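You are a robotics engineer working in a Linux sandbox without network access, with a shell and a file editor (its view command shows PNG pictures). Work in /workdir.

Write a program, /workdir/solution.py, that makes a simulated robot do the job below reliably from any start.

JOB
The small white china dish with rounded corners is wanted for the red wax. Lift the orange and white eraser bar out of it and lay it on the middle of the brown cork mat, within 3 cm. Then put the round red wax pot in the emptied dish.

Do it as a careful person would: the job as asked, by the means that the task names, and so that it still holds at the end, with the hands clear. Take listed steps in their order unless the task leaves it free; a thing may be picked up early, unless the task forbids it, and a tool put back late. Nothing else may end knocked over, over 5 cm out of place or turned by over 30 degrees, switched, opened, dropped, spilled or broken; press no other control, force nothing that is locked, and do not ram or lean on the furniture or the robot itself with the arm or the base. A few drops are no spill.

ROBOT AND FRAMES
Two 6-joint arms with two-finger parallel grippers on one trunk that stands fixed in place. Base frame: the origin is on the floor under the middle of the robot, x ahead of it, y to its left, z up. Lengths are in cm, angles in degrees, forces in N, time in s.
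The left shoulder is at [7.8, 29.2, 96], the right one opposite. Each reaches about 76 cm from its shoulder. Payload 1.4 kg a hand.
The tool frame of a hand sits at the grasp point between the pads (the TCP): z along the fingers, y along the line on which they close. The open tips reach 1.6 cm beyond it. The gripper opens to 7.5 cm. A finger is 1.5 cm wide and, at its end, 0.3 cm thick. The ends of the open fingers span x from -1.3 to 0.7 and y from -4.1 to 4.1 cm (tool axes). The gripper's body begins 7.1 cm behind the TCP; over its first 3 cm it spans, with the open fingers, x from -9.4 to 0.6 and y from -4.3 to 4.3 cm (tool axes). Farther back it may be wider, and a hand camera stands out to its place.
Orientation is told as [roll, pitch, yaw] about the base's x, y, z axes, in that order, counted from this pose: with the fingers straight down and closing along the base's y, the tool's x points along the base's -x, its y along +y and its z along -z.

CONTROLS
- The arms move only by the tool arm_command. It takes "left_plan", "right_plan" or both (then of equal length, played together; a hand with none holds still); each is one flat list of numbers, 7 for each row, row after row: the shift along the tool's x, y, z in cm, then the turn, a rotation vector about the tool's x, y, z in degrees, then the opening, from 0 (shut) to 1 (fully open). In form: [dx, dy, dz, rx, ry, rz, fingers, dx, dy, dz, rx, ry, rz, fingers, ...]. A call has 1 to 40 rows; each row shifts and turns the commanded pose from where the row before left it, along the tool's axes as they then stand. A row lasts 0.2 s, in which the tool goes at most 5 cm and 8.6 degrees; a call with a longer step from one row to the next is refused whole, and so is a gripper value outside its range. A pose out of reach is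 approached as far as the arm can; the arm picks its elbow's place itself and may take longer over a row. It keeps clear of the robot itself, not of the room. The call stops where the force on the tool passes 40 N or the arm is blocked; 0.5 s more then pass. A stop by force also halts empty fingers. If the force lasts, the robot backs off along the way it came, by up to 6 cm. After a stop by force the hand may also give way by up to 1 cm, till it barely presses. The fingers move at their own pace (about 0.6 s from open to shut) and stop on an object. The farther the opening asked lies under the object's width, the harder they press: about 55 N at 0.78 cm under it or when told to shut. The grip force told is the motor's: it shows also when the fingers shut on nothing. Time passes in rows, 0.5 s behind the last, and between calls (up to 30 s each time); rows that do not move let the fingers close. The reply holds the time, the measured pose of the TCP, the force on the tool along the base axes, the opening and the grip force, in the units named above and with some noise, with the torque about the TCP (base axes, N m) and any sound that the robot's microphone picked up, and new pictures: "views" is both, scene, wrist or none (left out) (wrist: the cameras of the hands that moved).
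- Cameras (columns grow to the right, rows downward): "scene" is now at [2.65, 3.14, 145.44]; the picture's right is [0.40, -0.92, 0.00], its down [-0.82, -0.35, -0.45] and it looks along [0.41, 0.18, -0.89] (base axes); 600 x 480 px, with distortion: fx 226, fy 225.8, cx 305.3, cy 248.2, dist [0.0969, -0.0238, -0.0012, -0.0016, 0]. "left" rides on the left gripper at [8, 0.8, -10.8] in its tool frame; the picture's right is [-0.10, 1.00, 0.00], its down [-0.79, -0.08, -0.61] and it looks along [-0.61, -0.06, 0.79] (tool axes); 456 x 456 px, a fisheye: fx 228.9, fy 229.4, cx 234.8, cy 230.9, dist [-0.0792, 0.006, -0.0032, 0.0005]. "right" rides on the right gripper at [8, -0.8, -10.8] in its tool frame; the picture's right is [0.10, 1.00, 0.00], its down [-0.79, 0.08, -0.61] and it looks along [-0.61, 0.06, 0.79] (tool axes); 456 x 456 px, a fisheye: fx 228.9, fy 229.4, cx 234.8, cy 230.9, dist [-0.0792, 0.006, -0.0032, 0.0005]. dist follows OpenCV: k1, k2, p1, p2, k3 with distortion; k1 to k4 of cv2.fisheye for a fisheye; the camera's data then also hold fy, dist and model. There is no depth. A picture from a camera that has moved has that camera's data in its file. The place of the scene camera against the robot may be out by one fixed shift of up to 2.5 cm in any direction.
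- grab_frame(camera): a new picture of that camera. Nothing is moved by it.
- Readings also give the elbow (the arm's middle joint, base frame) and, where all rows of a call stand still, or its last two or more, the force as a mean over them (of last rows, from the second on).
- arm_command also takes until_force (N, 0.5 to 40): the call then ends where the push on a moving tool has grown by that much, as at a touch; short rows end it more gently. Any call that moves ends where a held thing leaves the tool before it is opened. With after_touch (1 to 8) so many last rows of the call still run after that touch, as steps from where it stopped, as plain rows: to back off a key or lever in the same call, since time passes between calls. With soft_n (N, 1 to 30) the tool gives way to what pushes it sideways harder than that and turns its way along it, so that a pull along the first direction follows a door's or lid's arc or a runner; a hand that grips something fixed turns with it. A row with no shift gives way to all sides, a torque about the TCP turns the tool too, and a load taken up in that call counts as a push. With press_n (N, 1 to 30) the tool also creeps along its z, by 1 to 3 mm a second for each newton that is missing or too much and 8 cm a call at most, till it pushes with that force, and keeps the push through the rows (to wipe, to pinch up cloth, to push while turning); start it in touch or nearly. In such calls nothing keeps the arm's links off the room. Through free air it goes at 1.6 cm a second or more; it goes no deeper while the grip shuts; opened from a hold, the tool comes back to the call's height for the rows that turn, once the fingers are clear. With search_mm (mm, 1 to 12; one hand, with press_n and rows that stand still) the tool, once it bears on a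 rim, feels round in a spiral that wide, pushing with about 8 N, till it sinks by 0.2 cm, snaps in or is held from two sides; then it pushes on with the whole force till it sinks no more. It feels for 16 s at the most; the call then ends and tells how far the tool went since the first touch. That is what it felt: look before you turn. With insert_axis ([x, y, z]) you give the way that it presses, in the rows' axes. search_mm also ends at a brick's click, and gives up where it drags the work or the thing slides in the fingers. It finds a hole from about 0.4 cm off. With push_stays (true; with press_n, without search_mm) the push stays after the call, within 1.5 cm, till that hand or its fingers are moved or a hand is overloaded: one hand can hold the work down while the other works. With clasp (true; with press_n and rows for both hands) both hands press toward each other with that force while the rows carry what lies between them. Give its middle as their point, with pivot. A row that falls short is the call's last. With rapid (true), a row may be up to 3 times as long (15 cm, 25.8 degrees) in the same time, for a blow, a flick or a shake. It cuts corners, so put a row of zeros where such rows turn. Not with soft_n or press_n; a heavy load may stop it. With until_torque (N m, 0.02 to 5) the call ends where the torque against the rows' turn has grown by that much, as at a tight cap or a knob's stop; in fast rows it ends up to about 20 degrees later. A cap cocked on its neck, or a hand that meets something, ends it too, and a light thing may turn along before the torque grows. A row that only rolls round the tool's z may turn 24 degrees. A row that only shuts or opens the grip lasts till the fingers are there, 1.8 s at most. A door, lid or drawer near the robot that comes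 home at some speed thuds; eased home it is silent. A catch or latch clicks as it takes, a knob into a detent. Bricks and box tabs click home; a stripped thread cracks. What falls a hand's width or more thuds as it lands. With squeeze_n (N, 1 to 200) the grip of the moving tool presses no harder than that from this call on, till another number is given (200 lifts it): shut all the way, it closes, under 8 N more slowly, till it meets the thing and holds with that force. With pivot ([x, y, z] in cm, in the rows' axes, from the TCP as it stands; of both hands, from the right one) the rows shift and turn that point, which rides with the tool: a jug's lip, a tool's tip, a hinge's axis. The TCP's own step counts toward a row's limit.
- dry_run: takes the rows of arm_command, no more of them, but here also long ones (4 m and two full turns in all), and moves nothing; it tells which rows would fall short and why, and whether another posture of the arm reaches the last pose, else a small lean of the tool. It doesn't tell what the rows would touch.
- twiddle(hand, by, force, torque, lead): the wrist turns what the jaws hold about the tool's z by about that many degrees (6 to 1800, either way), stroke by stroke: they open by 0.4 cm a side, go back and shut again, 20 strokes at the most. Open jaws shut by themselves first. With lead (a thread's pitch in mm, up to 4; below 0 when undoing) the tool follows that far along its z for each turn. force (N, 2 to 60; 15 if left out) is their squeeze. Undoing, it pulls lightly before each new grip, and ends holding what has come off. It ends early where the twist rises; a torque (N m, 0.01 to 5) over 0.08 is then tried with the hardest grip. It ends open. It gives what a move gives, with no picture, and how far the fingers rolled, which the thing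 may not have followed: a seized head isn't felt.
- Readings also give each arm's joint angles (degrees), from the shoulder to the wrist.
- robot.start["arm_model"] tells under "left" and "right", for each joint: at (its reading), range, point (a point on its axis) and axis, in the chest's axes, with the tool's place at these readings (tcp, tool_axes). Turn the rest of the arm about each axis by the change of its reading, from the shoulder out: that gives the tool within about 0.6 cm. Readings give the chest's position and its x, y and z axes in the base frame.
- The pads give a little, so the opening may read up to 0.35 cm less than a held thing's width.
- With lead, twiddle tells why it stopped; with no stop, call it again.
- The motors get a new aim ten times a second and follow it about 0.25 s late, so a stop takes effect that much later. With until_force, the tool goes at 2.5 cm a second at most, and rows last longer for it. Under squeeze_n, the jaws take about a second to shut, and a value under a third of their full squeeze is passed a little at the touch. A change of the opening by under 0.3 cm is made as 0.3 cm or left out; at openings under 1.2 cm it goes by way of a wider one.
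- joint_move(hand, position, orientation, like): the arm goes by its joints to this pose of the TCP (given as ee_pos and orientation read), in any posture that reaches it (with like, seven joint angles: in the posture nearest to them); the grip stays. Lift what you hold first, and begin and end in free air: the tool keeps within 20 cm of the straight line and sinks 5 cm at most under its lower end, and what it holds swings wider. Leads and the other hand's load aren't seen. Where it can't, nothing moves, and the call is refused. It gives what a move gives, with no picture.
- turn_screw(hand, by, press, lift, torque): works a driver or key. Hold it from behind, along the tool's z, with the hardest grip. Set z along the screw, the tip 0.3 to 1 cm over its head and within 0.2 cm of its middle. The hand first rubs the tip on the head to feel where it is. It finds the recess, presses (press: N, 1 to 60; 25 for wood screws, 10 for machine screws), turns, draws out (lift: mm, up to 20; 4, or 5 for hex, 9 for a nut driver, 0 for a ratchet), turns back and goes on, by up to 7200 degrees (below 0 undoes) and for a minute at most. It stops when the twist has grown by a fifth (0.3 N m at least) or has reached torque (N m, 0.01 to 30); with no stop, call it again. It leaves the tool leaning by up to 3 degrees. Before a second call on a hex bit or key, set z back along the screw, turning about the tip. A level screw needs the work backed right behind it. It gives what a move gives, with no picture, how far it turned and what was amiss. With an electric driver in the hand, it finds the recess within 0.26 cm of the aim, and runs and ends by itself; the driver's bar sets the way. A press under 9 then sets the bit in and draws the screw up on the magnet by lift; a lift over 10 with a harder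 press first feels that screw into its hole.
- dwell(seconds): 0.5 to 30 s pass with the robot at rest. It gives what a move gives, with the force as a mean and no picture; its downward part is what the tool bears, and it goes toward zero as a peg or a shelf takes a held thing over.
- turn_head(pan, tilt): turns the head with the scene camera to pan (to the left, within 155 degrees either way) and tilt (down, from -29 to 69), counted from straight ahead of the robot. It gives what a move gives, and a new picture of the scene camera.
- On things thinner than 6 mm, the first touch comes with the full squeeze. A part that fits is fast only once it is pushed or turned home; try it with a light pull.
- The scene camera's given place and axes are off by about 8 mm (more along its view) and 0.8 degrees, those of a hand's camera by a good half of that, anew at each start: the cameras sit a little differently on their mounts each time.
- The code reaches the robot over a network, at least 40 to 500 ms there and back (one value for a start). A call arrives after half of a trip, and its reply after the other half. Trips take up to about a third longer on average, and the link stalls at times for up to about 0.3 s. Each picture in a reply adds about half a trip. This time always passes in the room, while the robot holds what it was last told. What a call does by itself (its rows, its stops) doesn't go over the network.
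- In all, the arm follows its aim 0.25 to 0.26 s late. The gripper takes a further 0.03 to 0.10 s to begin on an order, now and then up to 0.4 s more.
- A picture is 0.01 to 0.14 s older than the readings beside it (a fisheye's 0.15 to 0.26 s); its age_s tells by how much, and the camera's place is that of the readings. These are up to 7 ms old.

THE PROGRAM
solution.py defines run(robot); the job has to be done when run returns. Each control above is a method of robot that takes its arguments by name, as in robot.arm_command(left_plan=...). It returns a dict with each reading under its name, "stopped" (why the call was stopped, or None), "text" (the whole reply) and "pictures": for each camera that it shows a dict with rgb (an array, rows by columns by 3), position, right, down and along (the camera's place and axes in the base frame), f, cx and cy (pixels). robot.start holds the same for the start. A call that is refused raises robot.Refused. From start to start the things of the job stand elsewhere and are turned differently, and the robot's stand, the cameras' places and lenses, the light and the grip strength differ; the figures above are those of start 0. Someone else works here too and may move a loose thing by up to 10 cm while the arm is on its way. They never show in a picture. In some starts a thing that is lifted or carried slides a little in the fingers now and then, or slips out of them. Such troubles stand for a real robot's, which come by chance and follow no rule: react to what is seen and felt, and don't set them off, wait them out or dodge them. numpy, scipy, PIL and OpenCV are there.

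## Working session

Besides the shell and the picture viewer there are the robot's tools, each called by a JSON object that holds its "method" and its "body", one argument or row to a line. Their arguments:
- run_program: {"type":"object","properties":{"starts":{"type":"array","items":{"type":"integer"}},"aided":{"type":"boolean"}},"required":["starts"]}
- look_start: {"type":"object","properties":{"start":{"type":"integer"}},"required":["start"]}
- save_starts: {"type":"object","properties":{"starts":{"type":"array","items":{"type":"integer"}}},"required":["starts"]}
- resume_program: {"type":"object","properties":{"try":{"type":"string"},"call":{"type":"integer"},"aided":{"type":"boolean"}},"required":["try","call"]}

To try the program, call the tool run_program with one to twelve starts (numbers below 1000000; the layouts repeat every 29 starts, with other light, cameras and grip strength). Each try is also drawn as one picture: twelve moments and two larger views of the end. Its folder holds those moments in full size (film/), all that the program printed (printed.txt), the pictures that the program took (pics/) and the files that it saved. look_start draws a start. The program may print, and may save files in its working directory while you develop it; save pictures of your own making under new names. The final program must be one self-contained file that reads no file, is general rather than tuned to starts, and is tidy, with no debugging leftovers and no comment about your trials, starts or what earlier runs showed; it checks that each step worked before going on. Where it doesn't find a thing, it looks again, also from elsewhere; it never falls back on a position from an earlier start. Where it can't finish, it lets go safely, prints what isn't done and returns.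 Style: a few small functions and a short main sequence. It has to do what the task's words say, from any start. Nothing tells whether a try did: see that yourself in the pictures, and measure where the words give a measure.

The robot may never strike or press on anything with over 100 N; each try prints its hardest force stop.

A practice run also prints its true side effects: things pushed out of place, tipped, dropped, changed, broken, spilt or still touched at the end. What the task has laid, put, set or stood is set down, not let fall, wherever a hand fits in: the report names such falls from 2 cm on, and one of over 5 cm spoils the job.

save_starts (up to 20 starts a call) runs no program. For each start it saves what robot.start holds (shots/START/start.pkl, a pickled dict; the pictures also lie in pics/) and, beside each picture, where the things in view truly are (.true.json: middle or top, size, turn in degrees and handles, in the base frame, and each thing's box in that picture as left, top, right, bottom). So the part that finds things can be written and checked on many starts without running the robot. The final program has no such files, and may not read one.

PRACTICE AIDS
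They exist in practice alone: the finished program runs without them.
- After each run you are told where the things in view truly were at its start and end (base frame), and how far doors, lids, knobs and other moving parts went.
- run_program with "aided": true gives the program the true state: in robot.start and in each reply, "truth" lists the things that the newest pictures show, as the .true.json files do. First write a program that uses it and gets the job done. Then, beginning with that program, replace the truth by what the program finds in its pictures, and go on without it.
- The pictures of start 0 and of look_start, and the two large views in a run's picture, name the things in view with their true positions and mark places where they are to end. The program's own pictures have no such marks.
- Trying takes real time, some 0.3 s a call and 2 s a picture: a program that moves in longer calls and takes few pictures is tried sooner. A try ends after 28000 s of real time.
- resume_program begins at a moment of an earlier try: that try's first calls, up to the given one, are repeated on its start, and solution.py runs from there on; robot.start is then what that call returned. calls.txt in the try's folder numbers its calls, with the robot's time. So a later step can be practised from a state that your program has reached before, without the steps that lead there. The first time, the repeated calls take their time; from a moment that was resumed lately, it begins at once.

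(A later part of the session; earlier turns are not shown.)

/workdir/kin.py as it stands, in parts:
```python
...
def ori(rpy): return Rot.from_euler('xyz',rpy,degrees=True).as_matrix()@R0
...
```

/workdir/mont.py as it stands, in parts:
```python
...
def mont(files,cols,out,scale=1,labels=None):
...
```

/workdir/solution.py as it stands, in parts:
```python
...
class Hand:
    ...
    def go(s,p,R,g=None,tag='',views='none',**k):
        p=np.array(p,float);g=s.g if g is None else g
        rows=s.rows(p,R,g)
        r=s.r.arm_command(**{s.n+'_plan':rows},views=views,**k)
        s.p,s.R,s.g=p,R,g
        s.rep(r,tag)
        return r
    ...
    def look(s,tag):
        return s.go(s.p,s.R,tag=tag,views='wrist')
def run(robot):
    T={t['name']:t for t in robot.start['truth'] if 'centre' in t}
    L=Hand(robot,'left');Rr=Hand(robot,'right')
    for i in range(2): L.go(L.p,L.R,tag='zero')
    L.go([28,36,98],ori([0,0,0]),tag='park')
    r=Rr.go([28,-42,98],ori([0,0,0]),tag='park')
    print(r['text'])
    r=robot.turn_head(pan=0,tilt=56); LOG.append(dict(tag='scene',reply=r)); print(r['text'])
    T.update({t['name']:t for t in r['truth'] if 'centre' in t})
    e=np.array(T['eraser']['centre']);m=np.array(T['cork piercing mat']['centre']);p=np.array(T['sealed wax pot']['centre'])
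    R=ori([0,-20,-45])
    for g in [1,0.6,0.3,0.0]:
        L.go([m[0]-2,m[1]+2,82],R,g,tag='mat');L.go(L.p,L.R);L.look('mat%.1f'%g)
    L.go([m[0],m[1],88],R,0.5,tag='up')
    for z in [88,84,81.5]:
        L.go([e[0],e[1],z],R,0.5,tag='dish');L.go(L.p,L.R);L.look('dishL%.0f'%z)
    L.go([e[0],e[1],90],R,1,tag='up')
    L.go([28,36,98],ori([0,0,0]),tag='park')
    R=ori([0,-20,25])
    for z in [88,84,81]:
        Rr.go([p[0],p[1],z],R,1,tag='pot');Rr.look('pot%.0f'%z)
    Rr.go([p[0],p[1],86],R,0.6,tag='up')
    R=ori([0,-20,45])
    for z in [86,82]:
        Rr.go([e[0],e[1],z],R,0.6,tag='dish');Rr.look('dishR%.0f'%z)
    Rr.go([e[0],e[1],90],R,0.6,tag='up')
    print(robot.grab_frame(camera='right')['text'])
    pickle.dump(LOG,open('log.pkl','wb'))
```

View /workdir/v/m1.png

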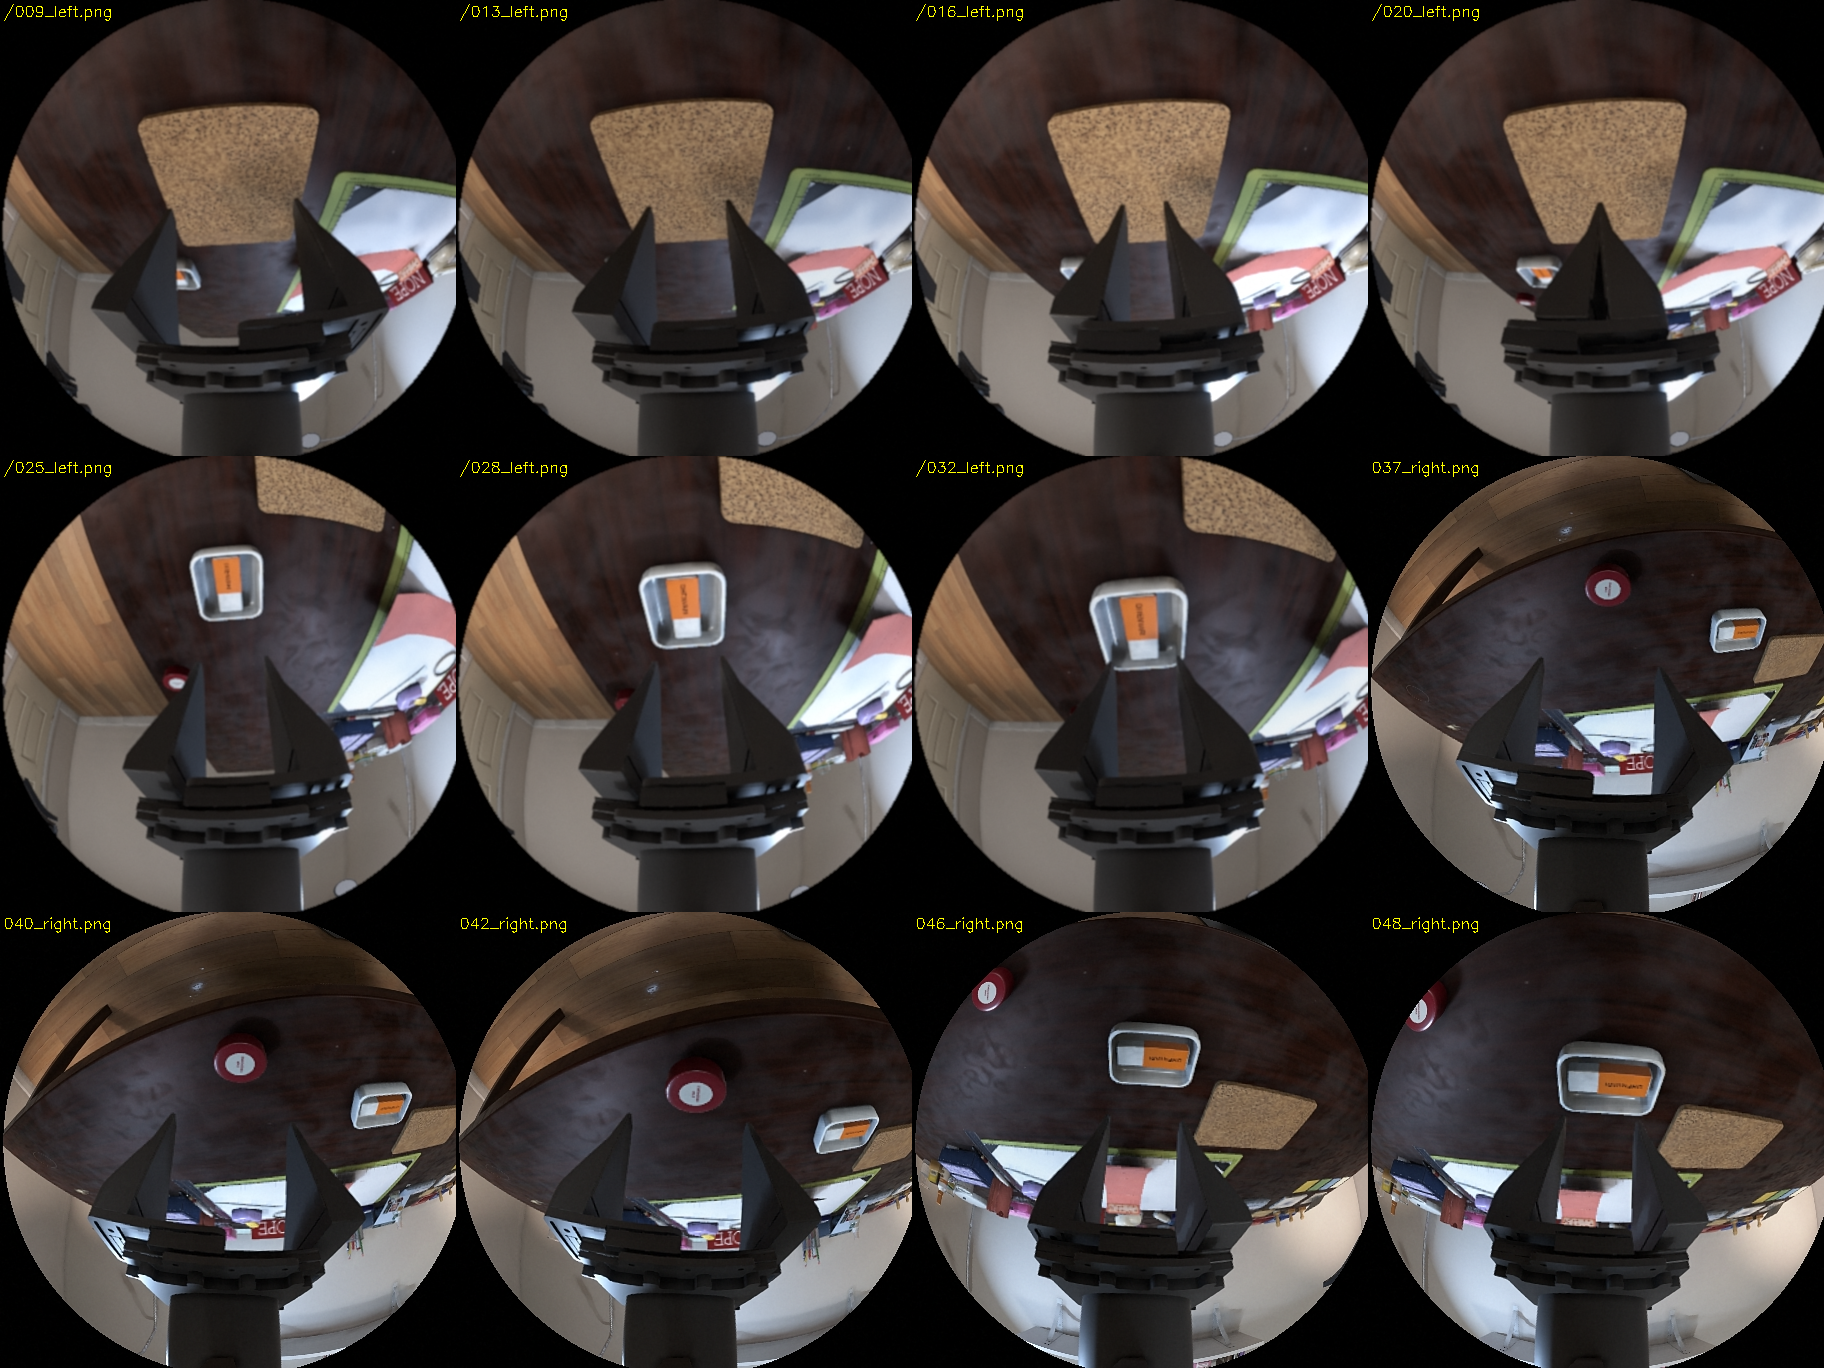

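View /workdir/runs/004_start0/film.png

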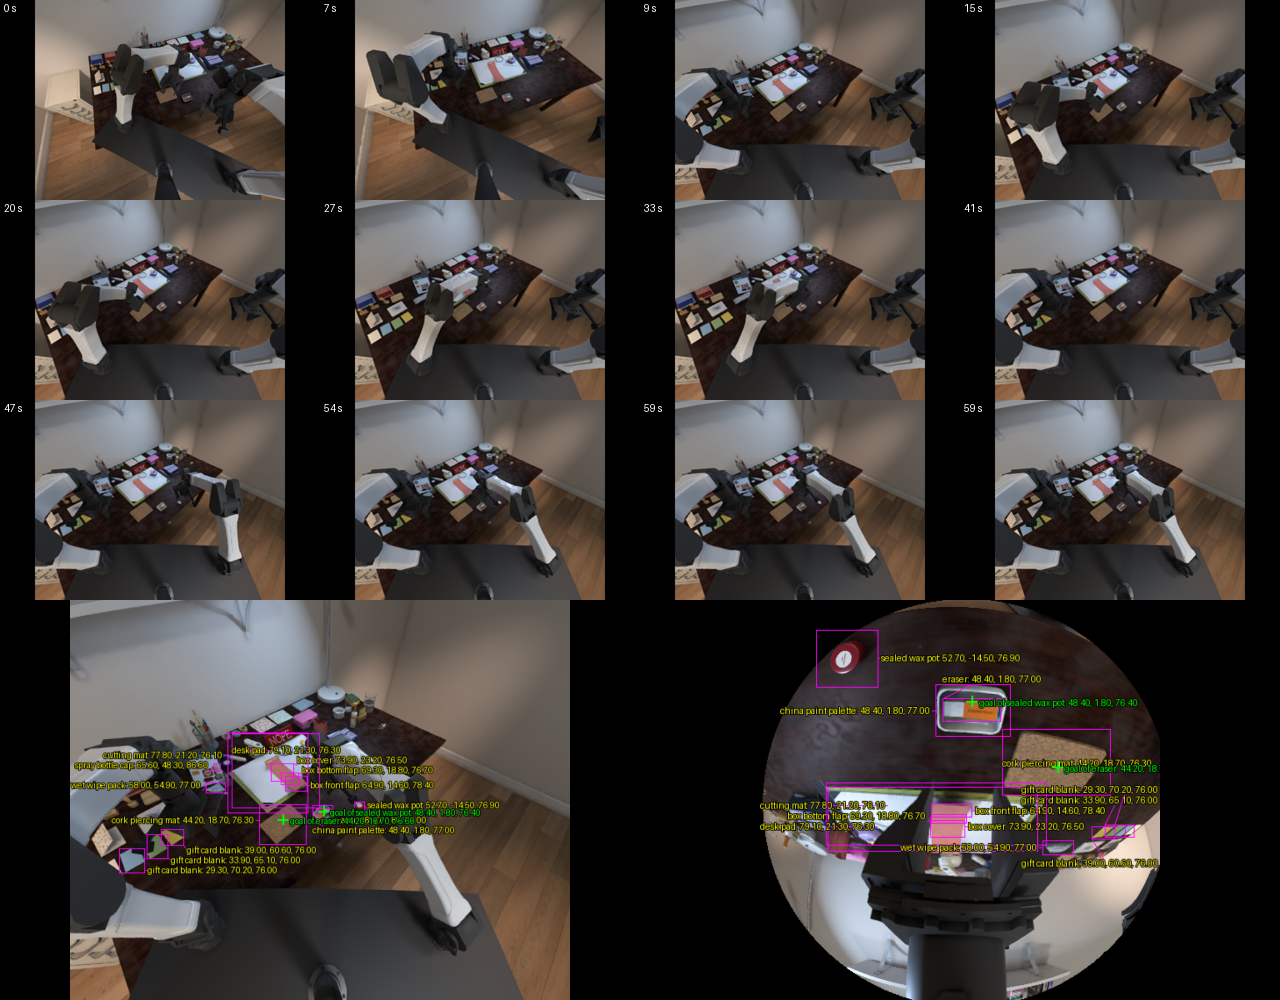

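```bash
cd /workdir; cat > cam.py <<'E'
import numpy as np,cv2
class Cam:
    def __init__(s,p):
        s.rgb=p['rgb'];s.p=np.array(p['position'],float);s.R=np.array([p['right'],p['down'],p['along']],float).T
        s.f=np.array([p['f'],p['fy']]);s.c=np.array([p['cx'],p['cy']]);s.k=np.array(p['dist']);s.fish=p['model']=='fisheye'
    def projc(s,v):
        if s.fish:
            r=np.hypot(v[...,0],v[...,1])+1e-9;t=np.arctan2(r,v[...,2]);t2=t*t
            d=t*(1+t2*(s.k[0]+t2*(s.k[1]+t2*(s.k[2]+t2*s.k[3]))))
            return v[...,:2]*(d/r)[...,None]*s.f+s.c
        x=v[...,0]/v[...,2];y=v[...,1]/v[...,2];r2=x*x+y*y;k=s.k
        g=1+r2*(k[0]+r2*(k[1]+r2*k[4]))
        return np.stack([x*g+2*k[2]*x*y+k[3]*(r2+2*x*x),y*g+k[2]*(r2+2*y*y)+2*k[3]*x*y],-1)*s.f+s.c
    def proj(s,P): return s.projc((np.asarray(P)-s.p)@s.R)
def rrect(L,W,r,n=6,m=8):
    pts=[]
    cs=[(1,1),(-1,1),(-1,-1),(1,-1)]
    for k,(a,b) in enumerate(cs):
        t=np.linspace(0,np.pi/2,n)+k*np.pi/2
        arc=np.c_[a*(L/2-r)+r*np.cos(t),b*(W/2-r)+r*np.sin(t)]
        pts+=list(arc)
        a2,b2=cs[(k+1)%4];t2=(k+1)*np.pi/2
        nx=np.array([a2*(L/2-r)+r*np.cos(t2),b2*(W/2-r)+r*np.sin(t2)])
        pts+=list(np.linspace(arc[-1],nx,m+2)[1:-1])
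    return np.array(pts)
def place(pts,c,yaw,z):
    a=np.radians(yaw);R=np.array([[np.cos(a),-np.sin(a)],[np.sin(a),np.cos(a)]])
    return np.c_[pts@R.T+np.array(c[:2]),np.full(len(pts),z)]
def crop(cam,c,half,S,polys=()):
    x0,y0=int(c[0]-half),int(c[1]-half)
    M=np.array([[S,0,-x0*S+(S-1)/2],[0,S,-y0*S+(S-1)/2]],float)
    im=cv2.warpAffine(cam.rgb[...,::-1],M,(2*half*S,2*half*S),flags=cv2.INTER_CUBIC)
    for q,col,*kind in polys:
        q=(np.asarray(q)@M[:,:2].T+M[:,2])
        if kind:
            for x in q: cv2.circle(im,(int(x[0]*16),int(x[1]*16)),24,col,-1,cv2.LINE_AA,4)
        else: cv2.polylines(im,[(q*16).astype(np.int32)],True,col,1,cv2.LINE_AA,4)
    return im
E
cat > a1.py <<'E'
from cam import *;from mont import *;import pickle
from kin import ori
LOG=pickle.load(open('runs/004_start0/log.pkl','rb'))
ims=[];lab=[]
for l in LOG:
    if l['tag'] in('dishL82','dishR82','pot81','mat0.6','mat0.0','scene'):
        h=l.get('hand','scene');r=l['reply'];c=Cam(r['pictures'][h])
        P=[(c.proj(place(rrect(7.5,6,1.2),[48.4,1.8],-45,78)),(0,255,0)),(c.proj(place(rrect(16,12,.8),[44.2,18.7],-45,76.6)),(0,255,0)),(c.proj(place(rrect(4.3,4.3,2.149),[52.7,-14.5],-45,77.75)),(0,255,0))]
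        if h!='scene':
            p=np.array(r[h+'_ee_pos']);R=ori(r[h+'_orientation']);w=r[h+'_width']
            P.append((c.proj(np.array([[0,-w/2,1.6],[0,w/2,1.6],[0,0,0]])@R.T+p),(0,0,255),1))
            print(h,(c.p-p)@R,(R.T@c.R).T.round(3).tolist())
        if h=='scene': ims.append(crop(c,(305,250),75,4,P))
        else: ims.append(crop(c,(230,170),75,4,P))
        lab.append(l['tag'])
mont(ims,3,'v/m1.png',1,lab)
E
python3 a1.py
```

```text
left [  8.00793926   0.79687477 -10.75187888] [[-0.098, 0.995, -0.001], [-0.788, -0.078, -0.611], [-0.608, -0.059, 0.791]]
left [  8.00874942   0.73663326 -10.77434008] [[-0.098, 0.995, -0.001], [-0.788, -0.078, -0.611], [-0.608, -0.059, 0.791]]
left [  7.98432995   0.77718332 -10.75980768] [[-0.099, 0.995, -0.0], [-0.787, -0.078, -0.612], [-0.609, -0.06, 0.791]]
right [  7.92370068  -0.74010253 -10.85713663] [[0.096, 0.995, -0.0], [-0.787, 0.076, -0.612], [-0.609, 0.059, 0.791]]
right [  7.91019505  -0.75160093 -10.81510566] [[0.096, 0.995, -0.001], [-0.787, 0.075, -0.613], [-0.61, 0.059, 0.79]]
```

View /workdir/v/m1.png

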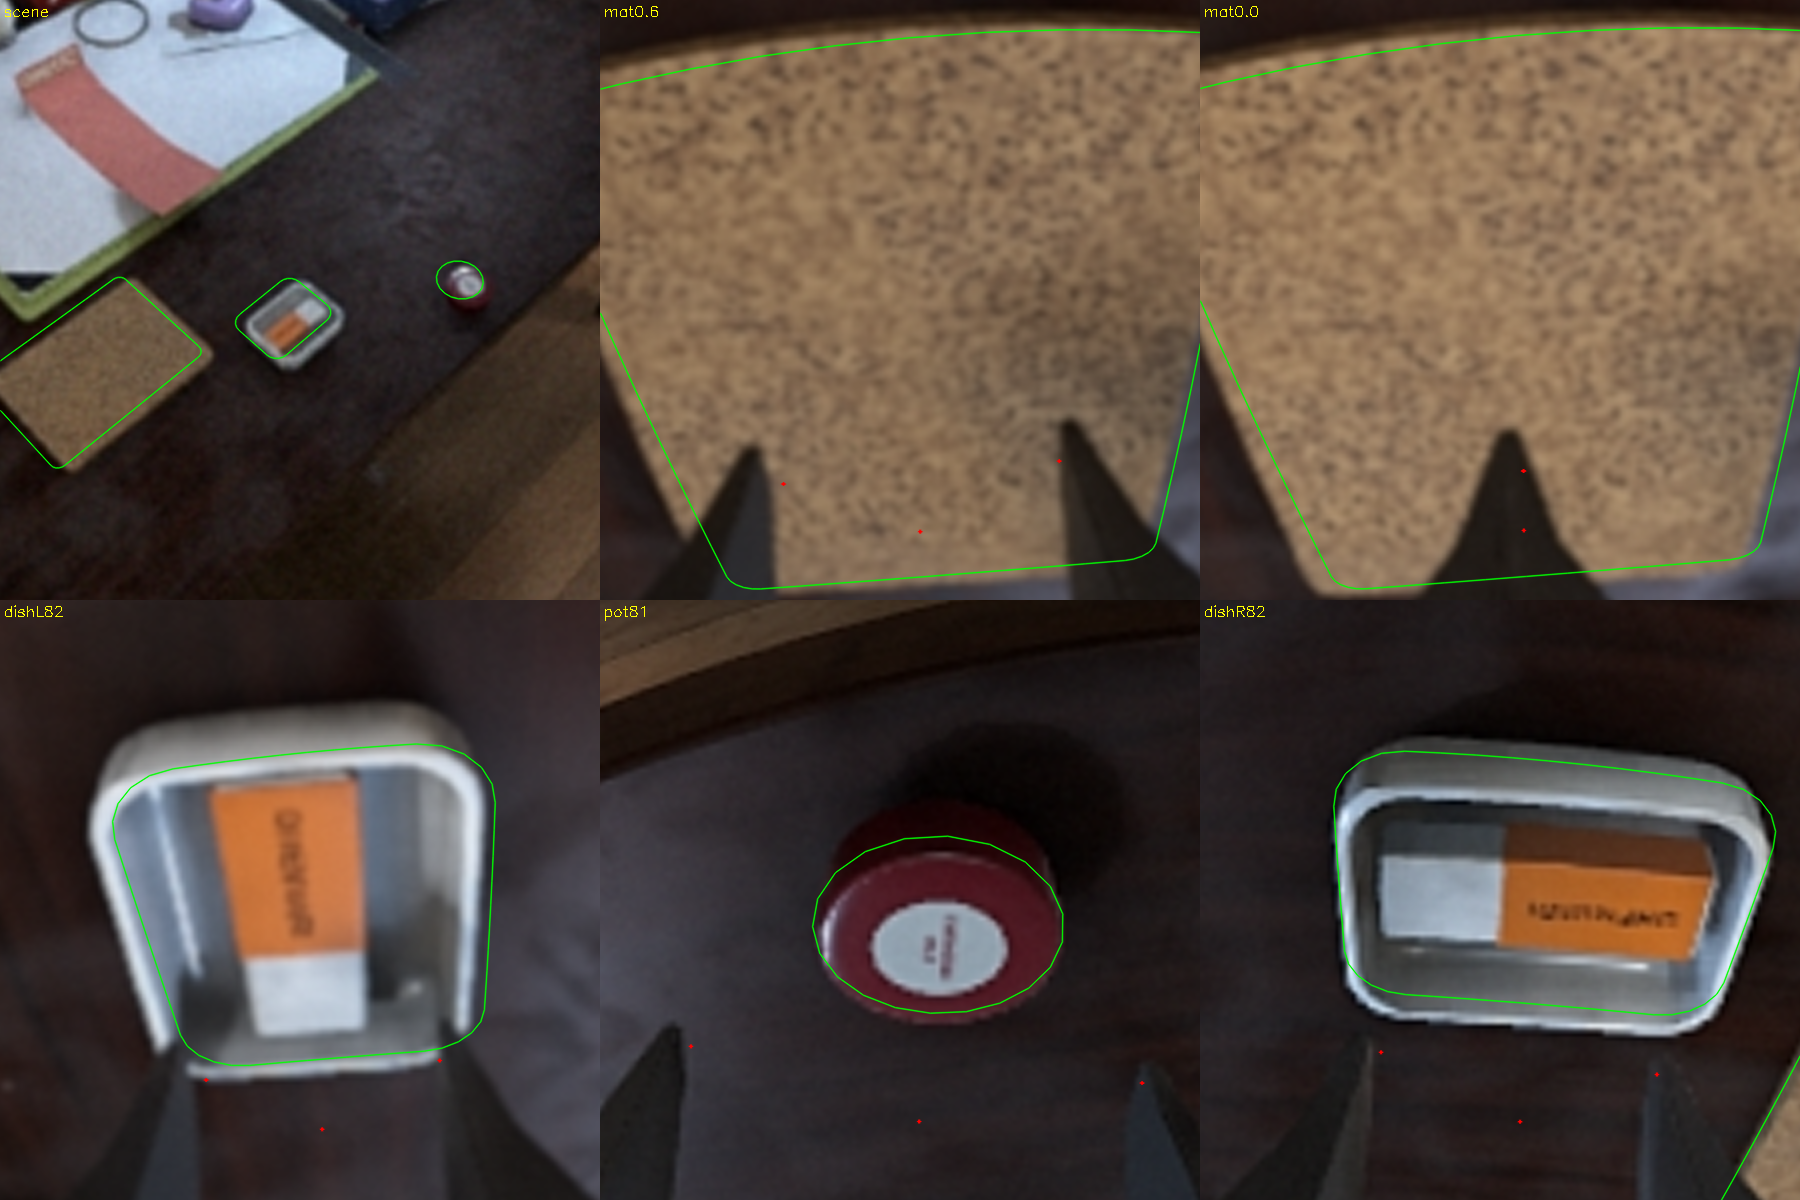

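```bash
cd /workdir; python3 - <<'E'
s=open('solution.py').read()
head=s[:s.index('def run(robot):')]
open('explore_head.py','w').write(head)
open('solution.py','w').write(head+'''
def lean_for(h,p,yaw):
    b=np.array([6,30 if h=='left' else -30]);d=np.array([np.cos(np.radians(yaw)),np.sin(np.radians(yaw))])
    for l in range(6,50,2):
        a=np.radians(l)
        if np.linalg.norm(np.array(p[:2])+d*(4.3*np.cos(a)-24*np.sin(a))-b)<50.5: break
    return l
def run(robot):
    T={t['name']:t for t in robot.start['truth'] if 'centre' in t}
    L=Hand(robot,'left');Rr=Hand(robot,'right')
    L.go([28,36,98],ori([0,0,0]),tag='park')
    r=Rr.go([28,-42,98],ori([0,0,0]),tag='park')
    r=robot.turn_head(pan=0,tilt=56); LOG.append(dict(tag='scene',reply=r))
    T.update({t['name']:t for t in r['truth'] if 'centre' in t})
    e=np.array(T['eraser']['centre']);m=np.array(T['cork piercing mat']['centre']);p=np.array(T['sealed wax pot']['centre'])
    l=lean_for('left',e,-45)
    R=ori([0,-10,-45])
    for g in [1,0.5]:
        L.go([m[0]-3,m[1]+3,82],R,g,tag='mat');L.look('matL%.1f'%g)
    R=ori([0,-l,-45])
    L.go([m[0],m[1],87],R,0.5,tag='up')
    for z in [87,83,81]:
        L.go([e[0],e[1],z],R,0.5,tag='dish');r=L.look('dishL%.0f'%z)
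    L.go([e[0],e[1],90],R,1,tag='up')
    L.go([28,36,98],ori([0,0,0]),tag='park')
    T.update({t['name']:t for t in r['truth'] if 'centre' in t})
    m=np.array(T['cork piercing mat']['centre']);p=np.array(T['sealed wax pot']['centre'])
    yaw=np.degrees(np.arctan2(m[1]+30,m[0]-6));d=np.array([np.cos(np.radians(yaw)),np.sin(np.radians(yaw)),0])
    q=m-11*d;q[2]=85
    for g in [1,0.5]:
        Rr.go(q,ori([0,-20,yaw]),g,tag='mat');r=Rr.look('matR%.1f'%g)
    yaw=np.degrees(np.arctan2(p[1]+30,p[0]-6));l=max(lean_for('right',p,yaw),lean_for('right',e,45))
    R=ori([0,-l,yaw])
    for z in [87,83,80.5]:
        T.update({t['name']:t for t in r['truth'] if 'centre' in t});p=np.array(T['sealed wax pot']['centre'])
        Rr.go([p[0],p[1],z],R,1,tag='pot');r=Rr.look('pot%.0f'%z)
    Rr.go([p[0],p[1],86],R,0.6,tag='up')
    R=ori([0,-l,45]);e=np.array(T['eraser']['centre'])
    for z in [85,81.5]:
        Rr.go([e[0],e[1],z],R,0.6,tag='dish');Rr.look('dishR%.0f'%z)
    Rr.go([e[0],e[1],90],R,0.6,tag='up')
    Rr.go([36,-8,93],ori([0,-40,75]),1,tag='side')
    L.go([38,8,90],ori([0,0,0]),0,tag='side');Rr.look('side')
    pickle.dump([l for l in LOG if l['reply']['pictures']],open('log.pkl','wb'))
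''')
E
```

```text
(no output)
```

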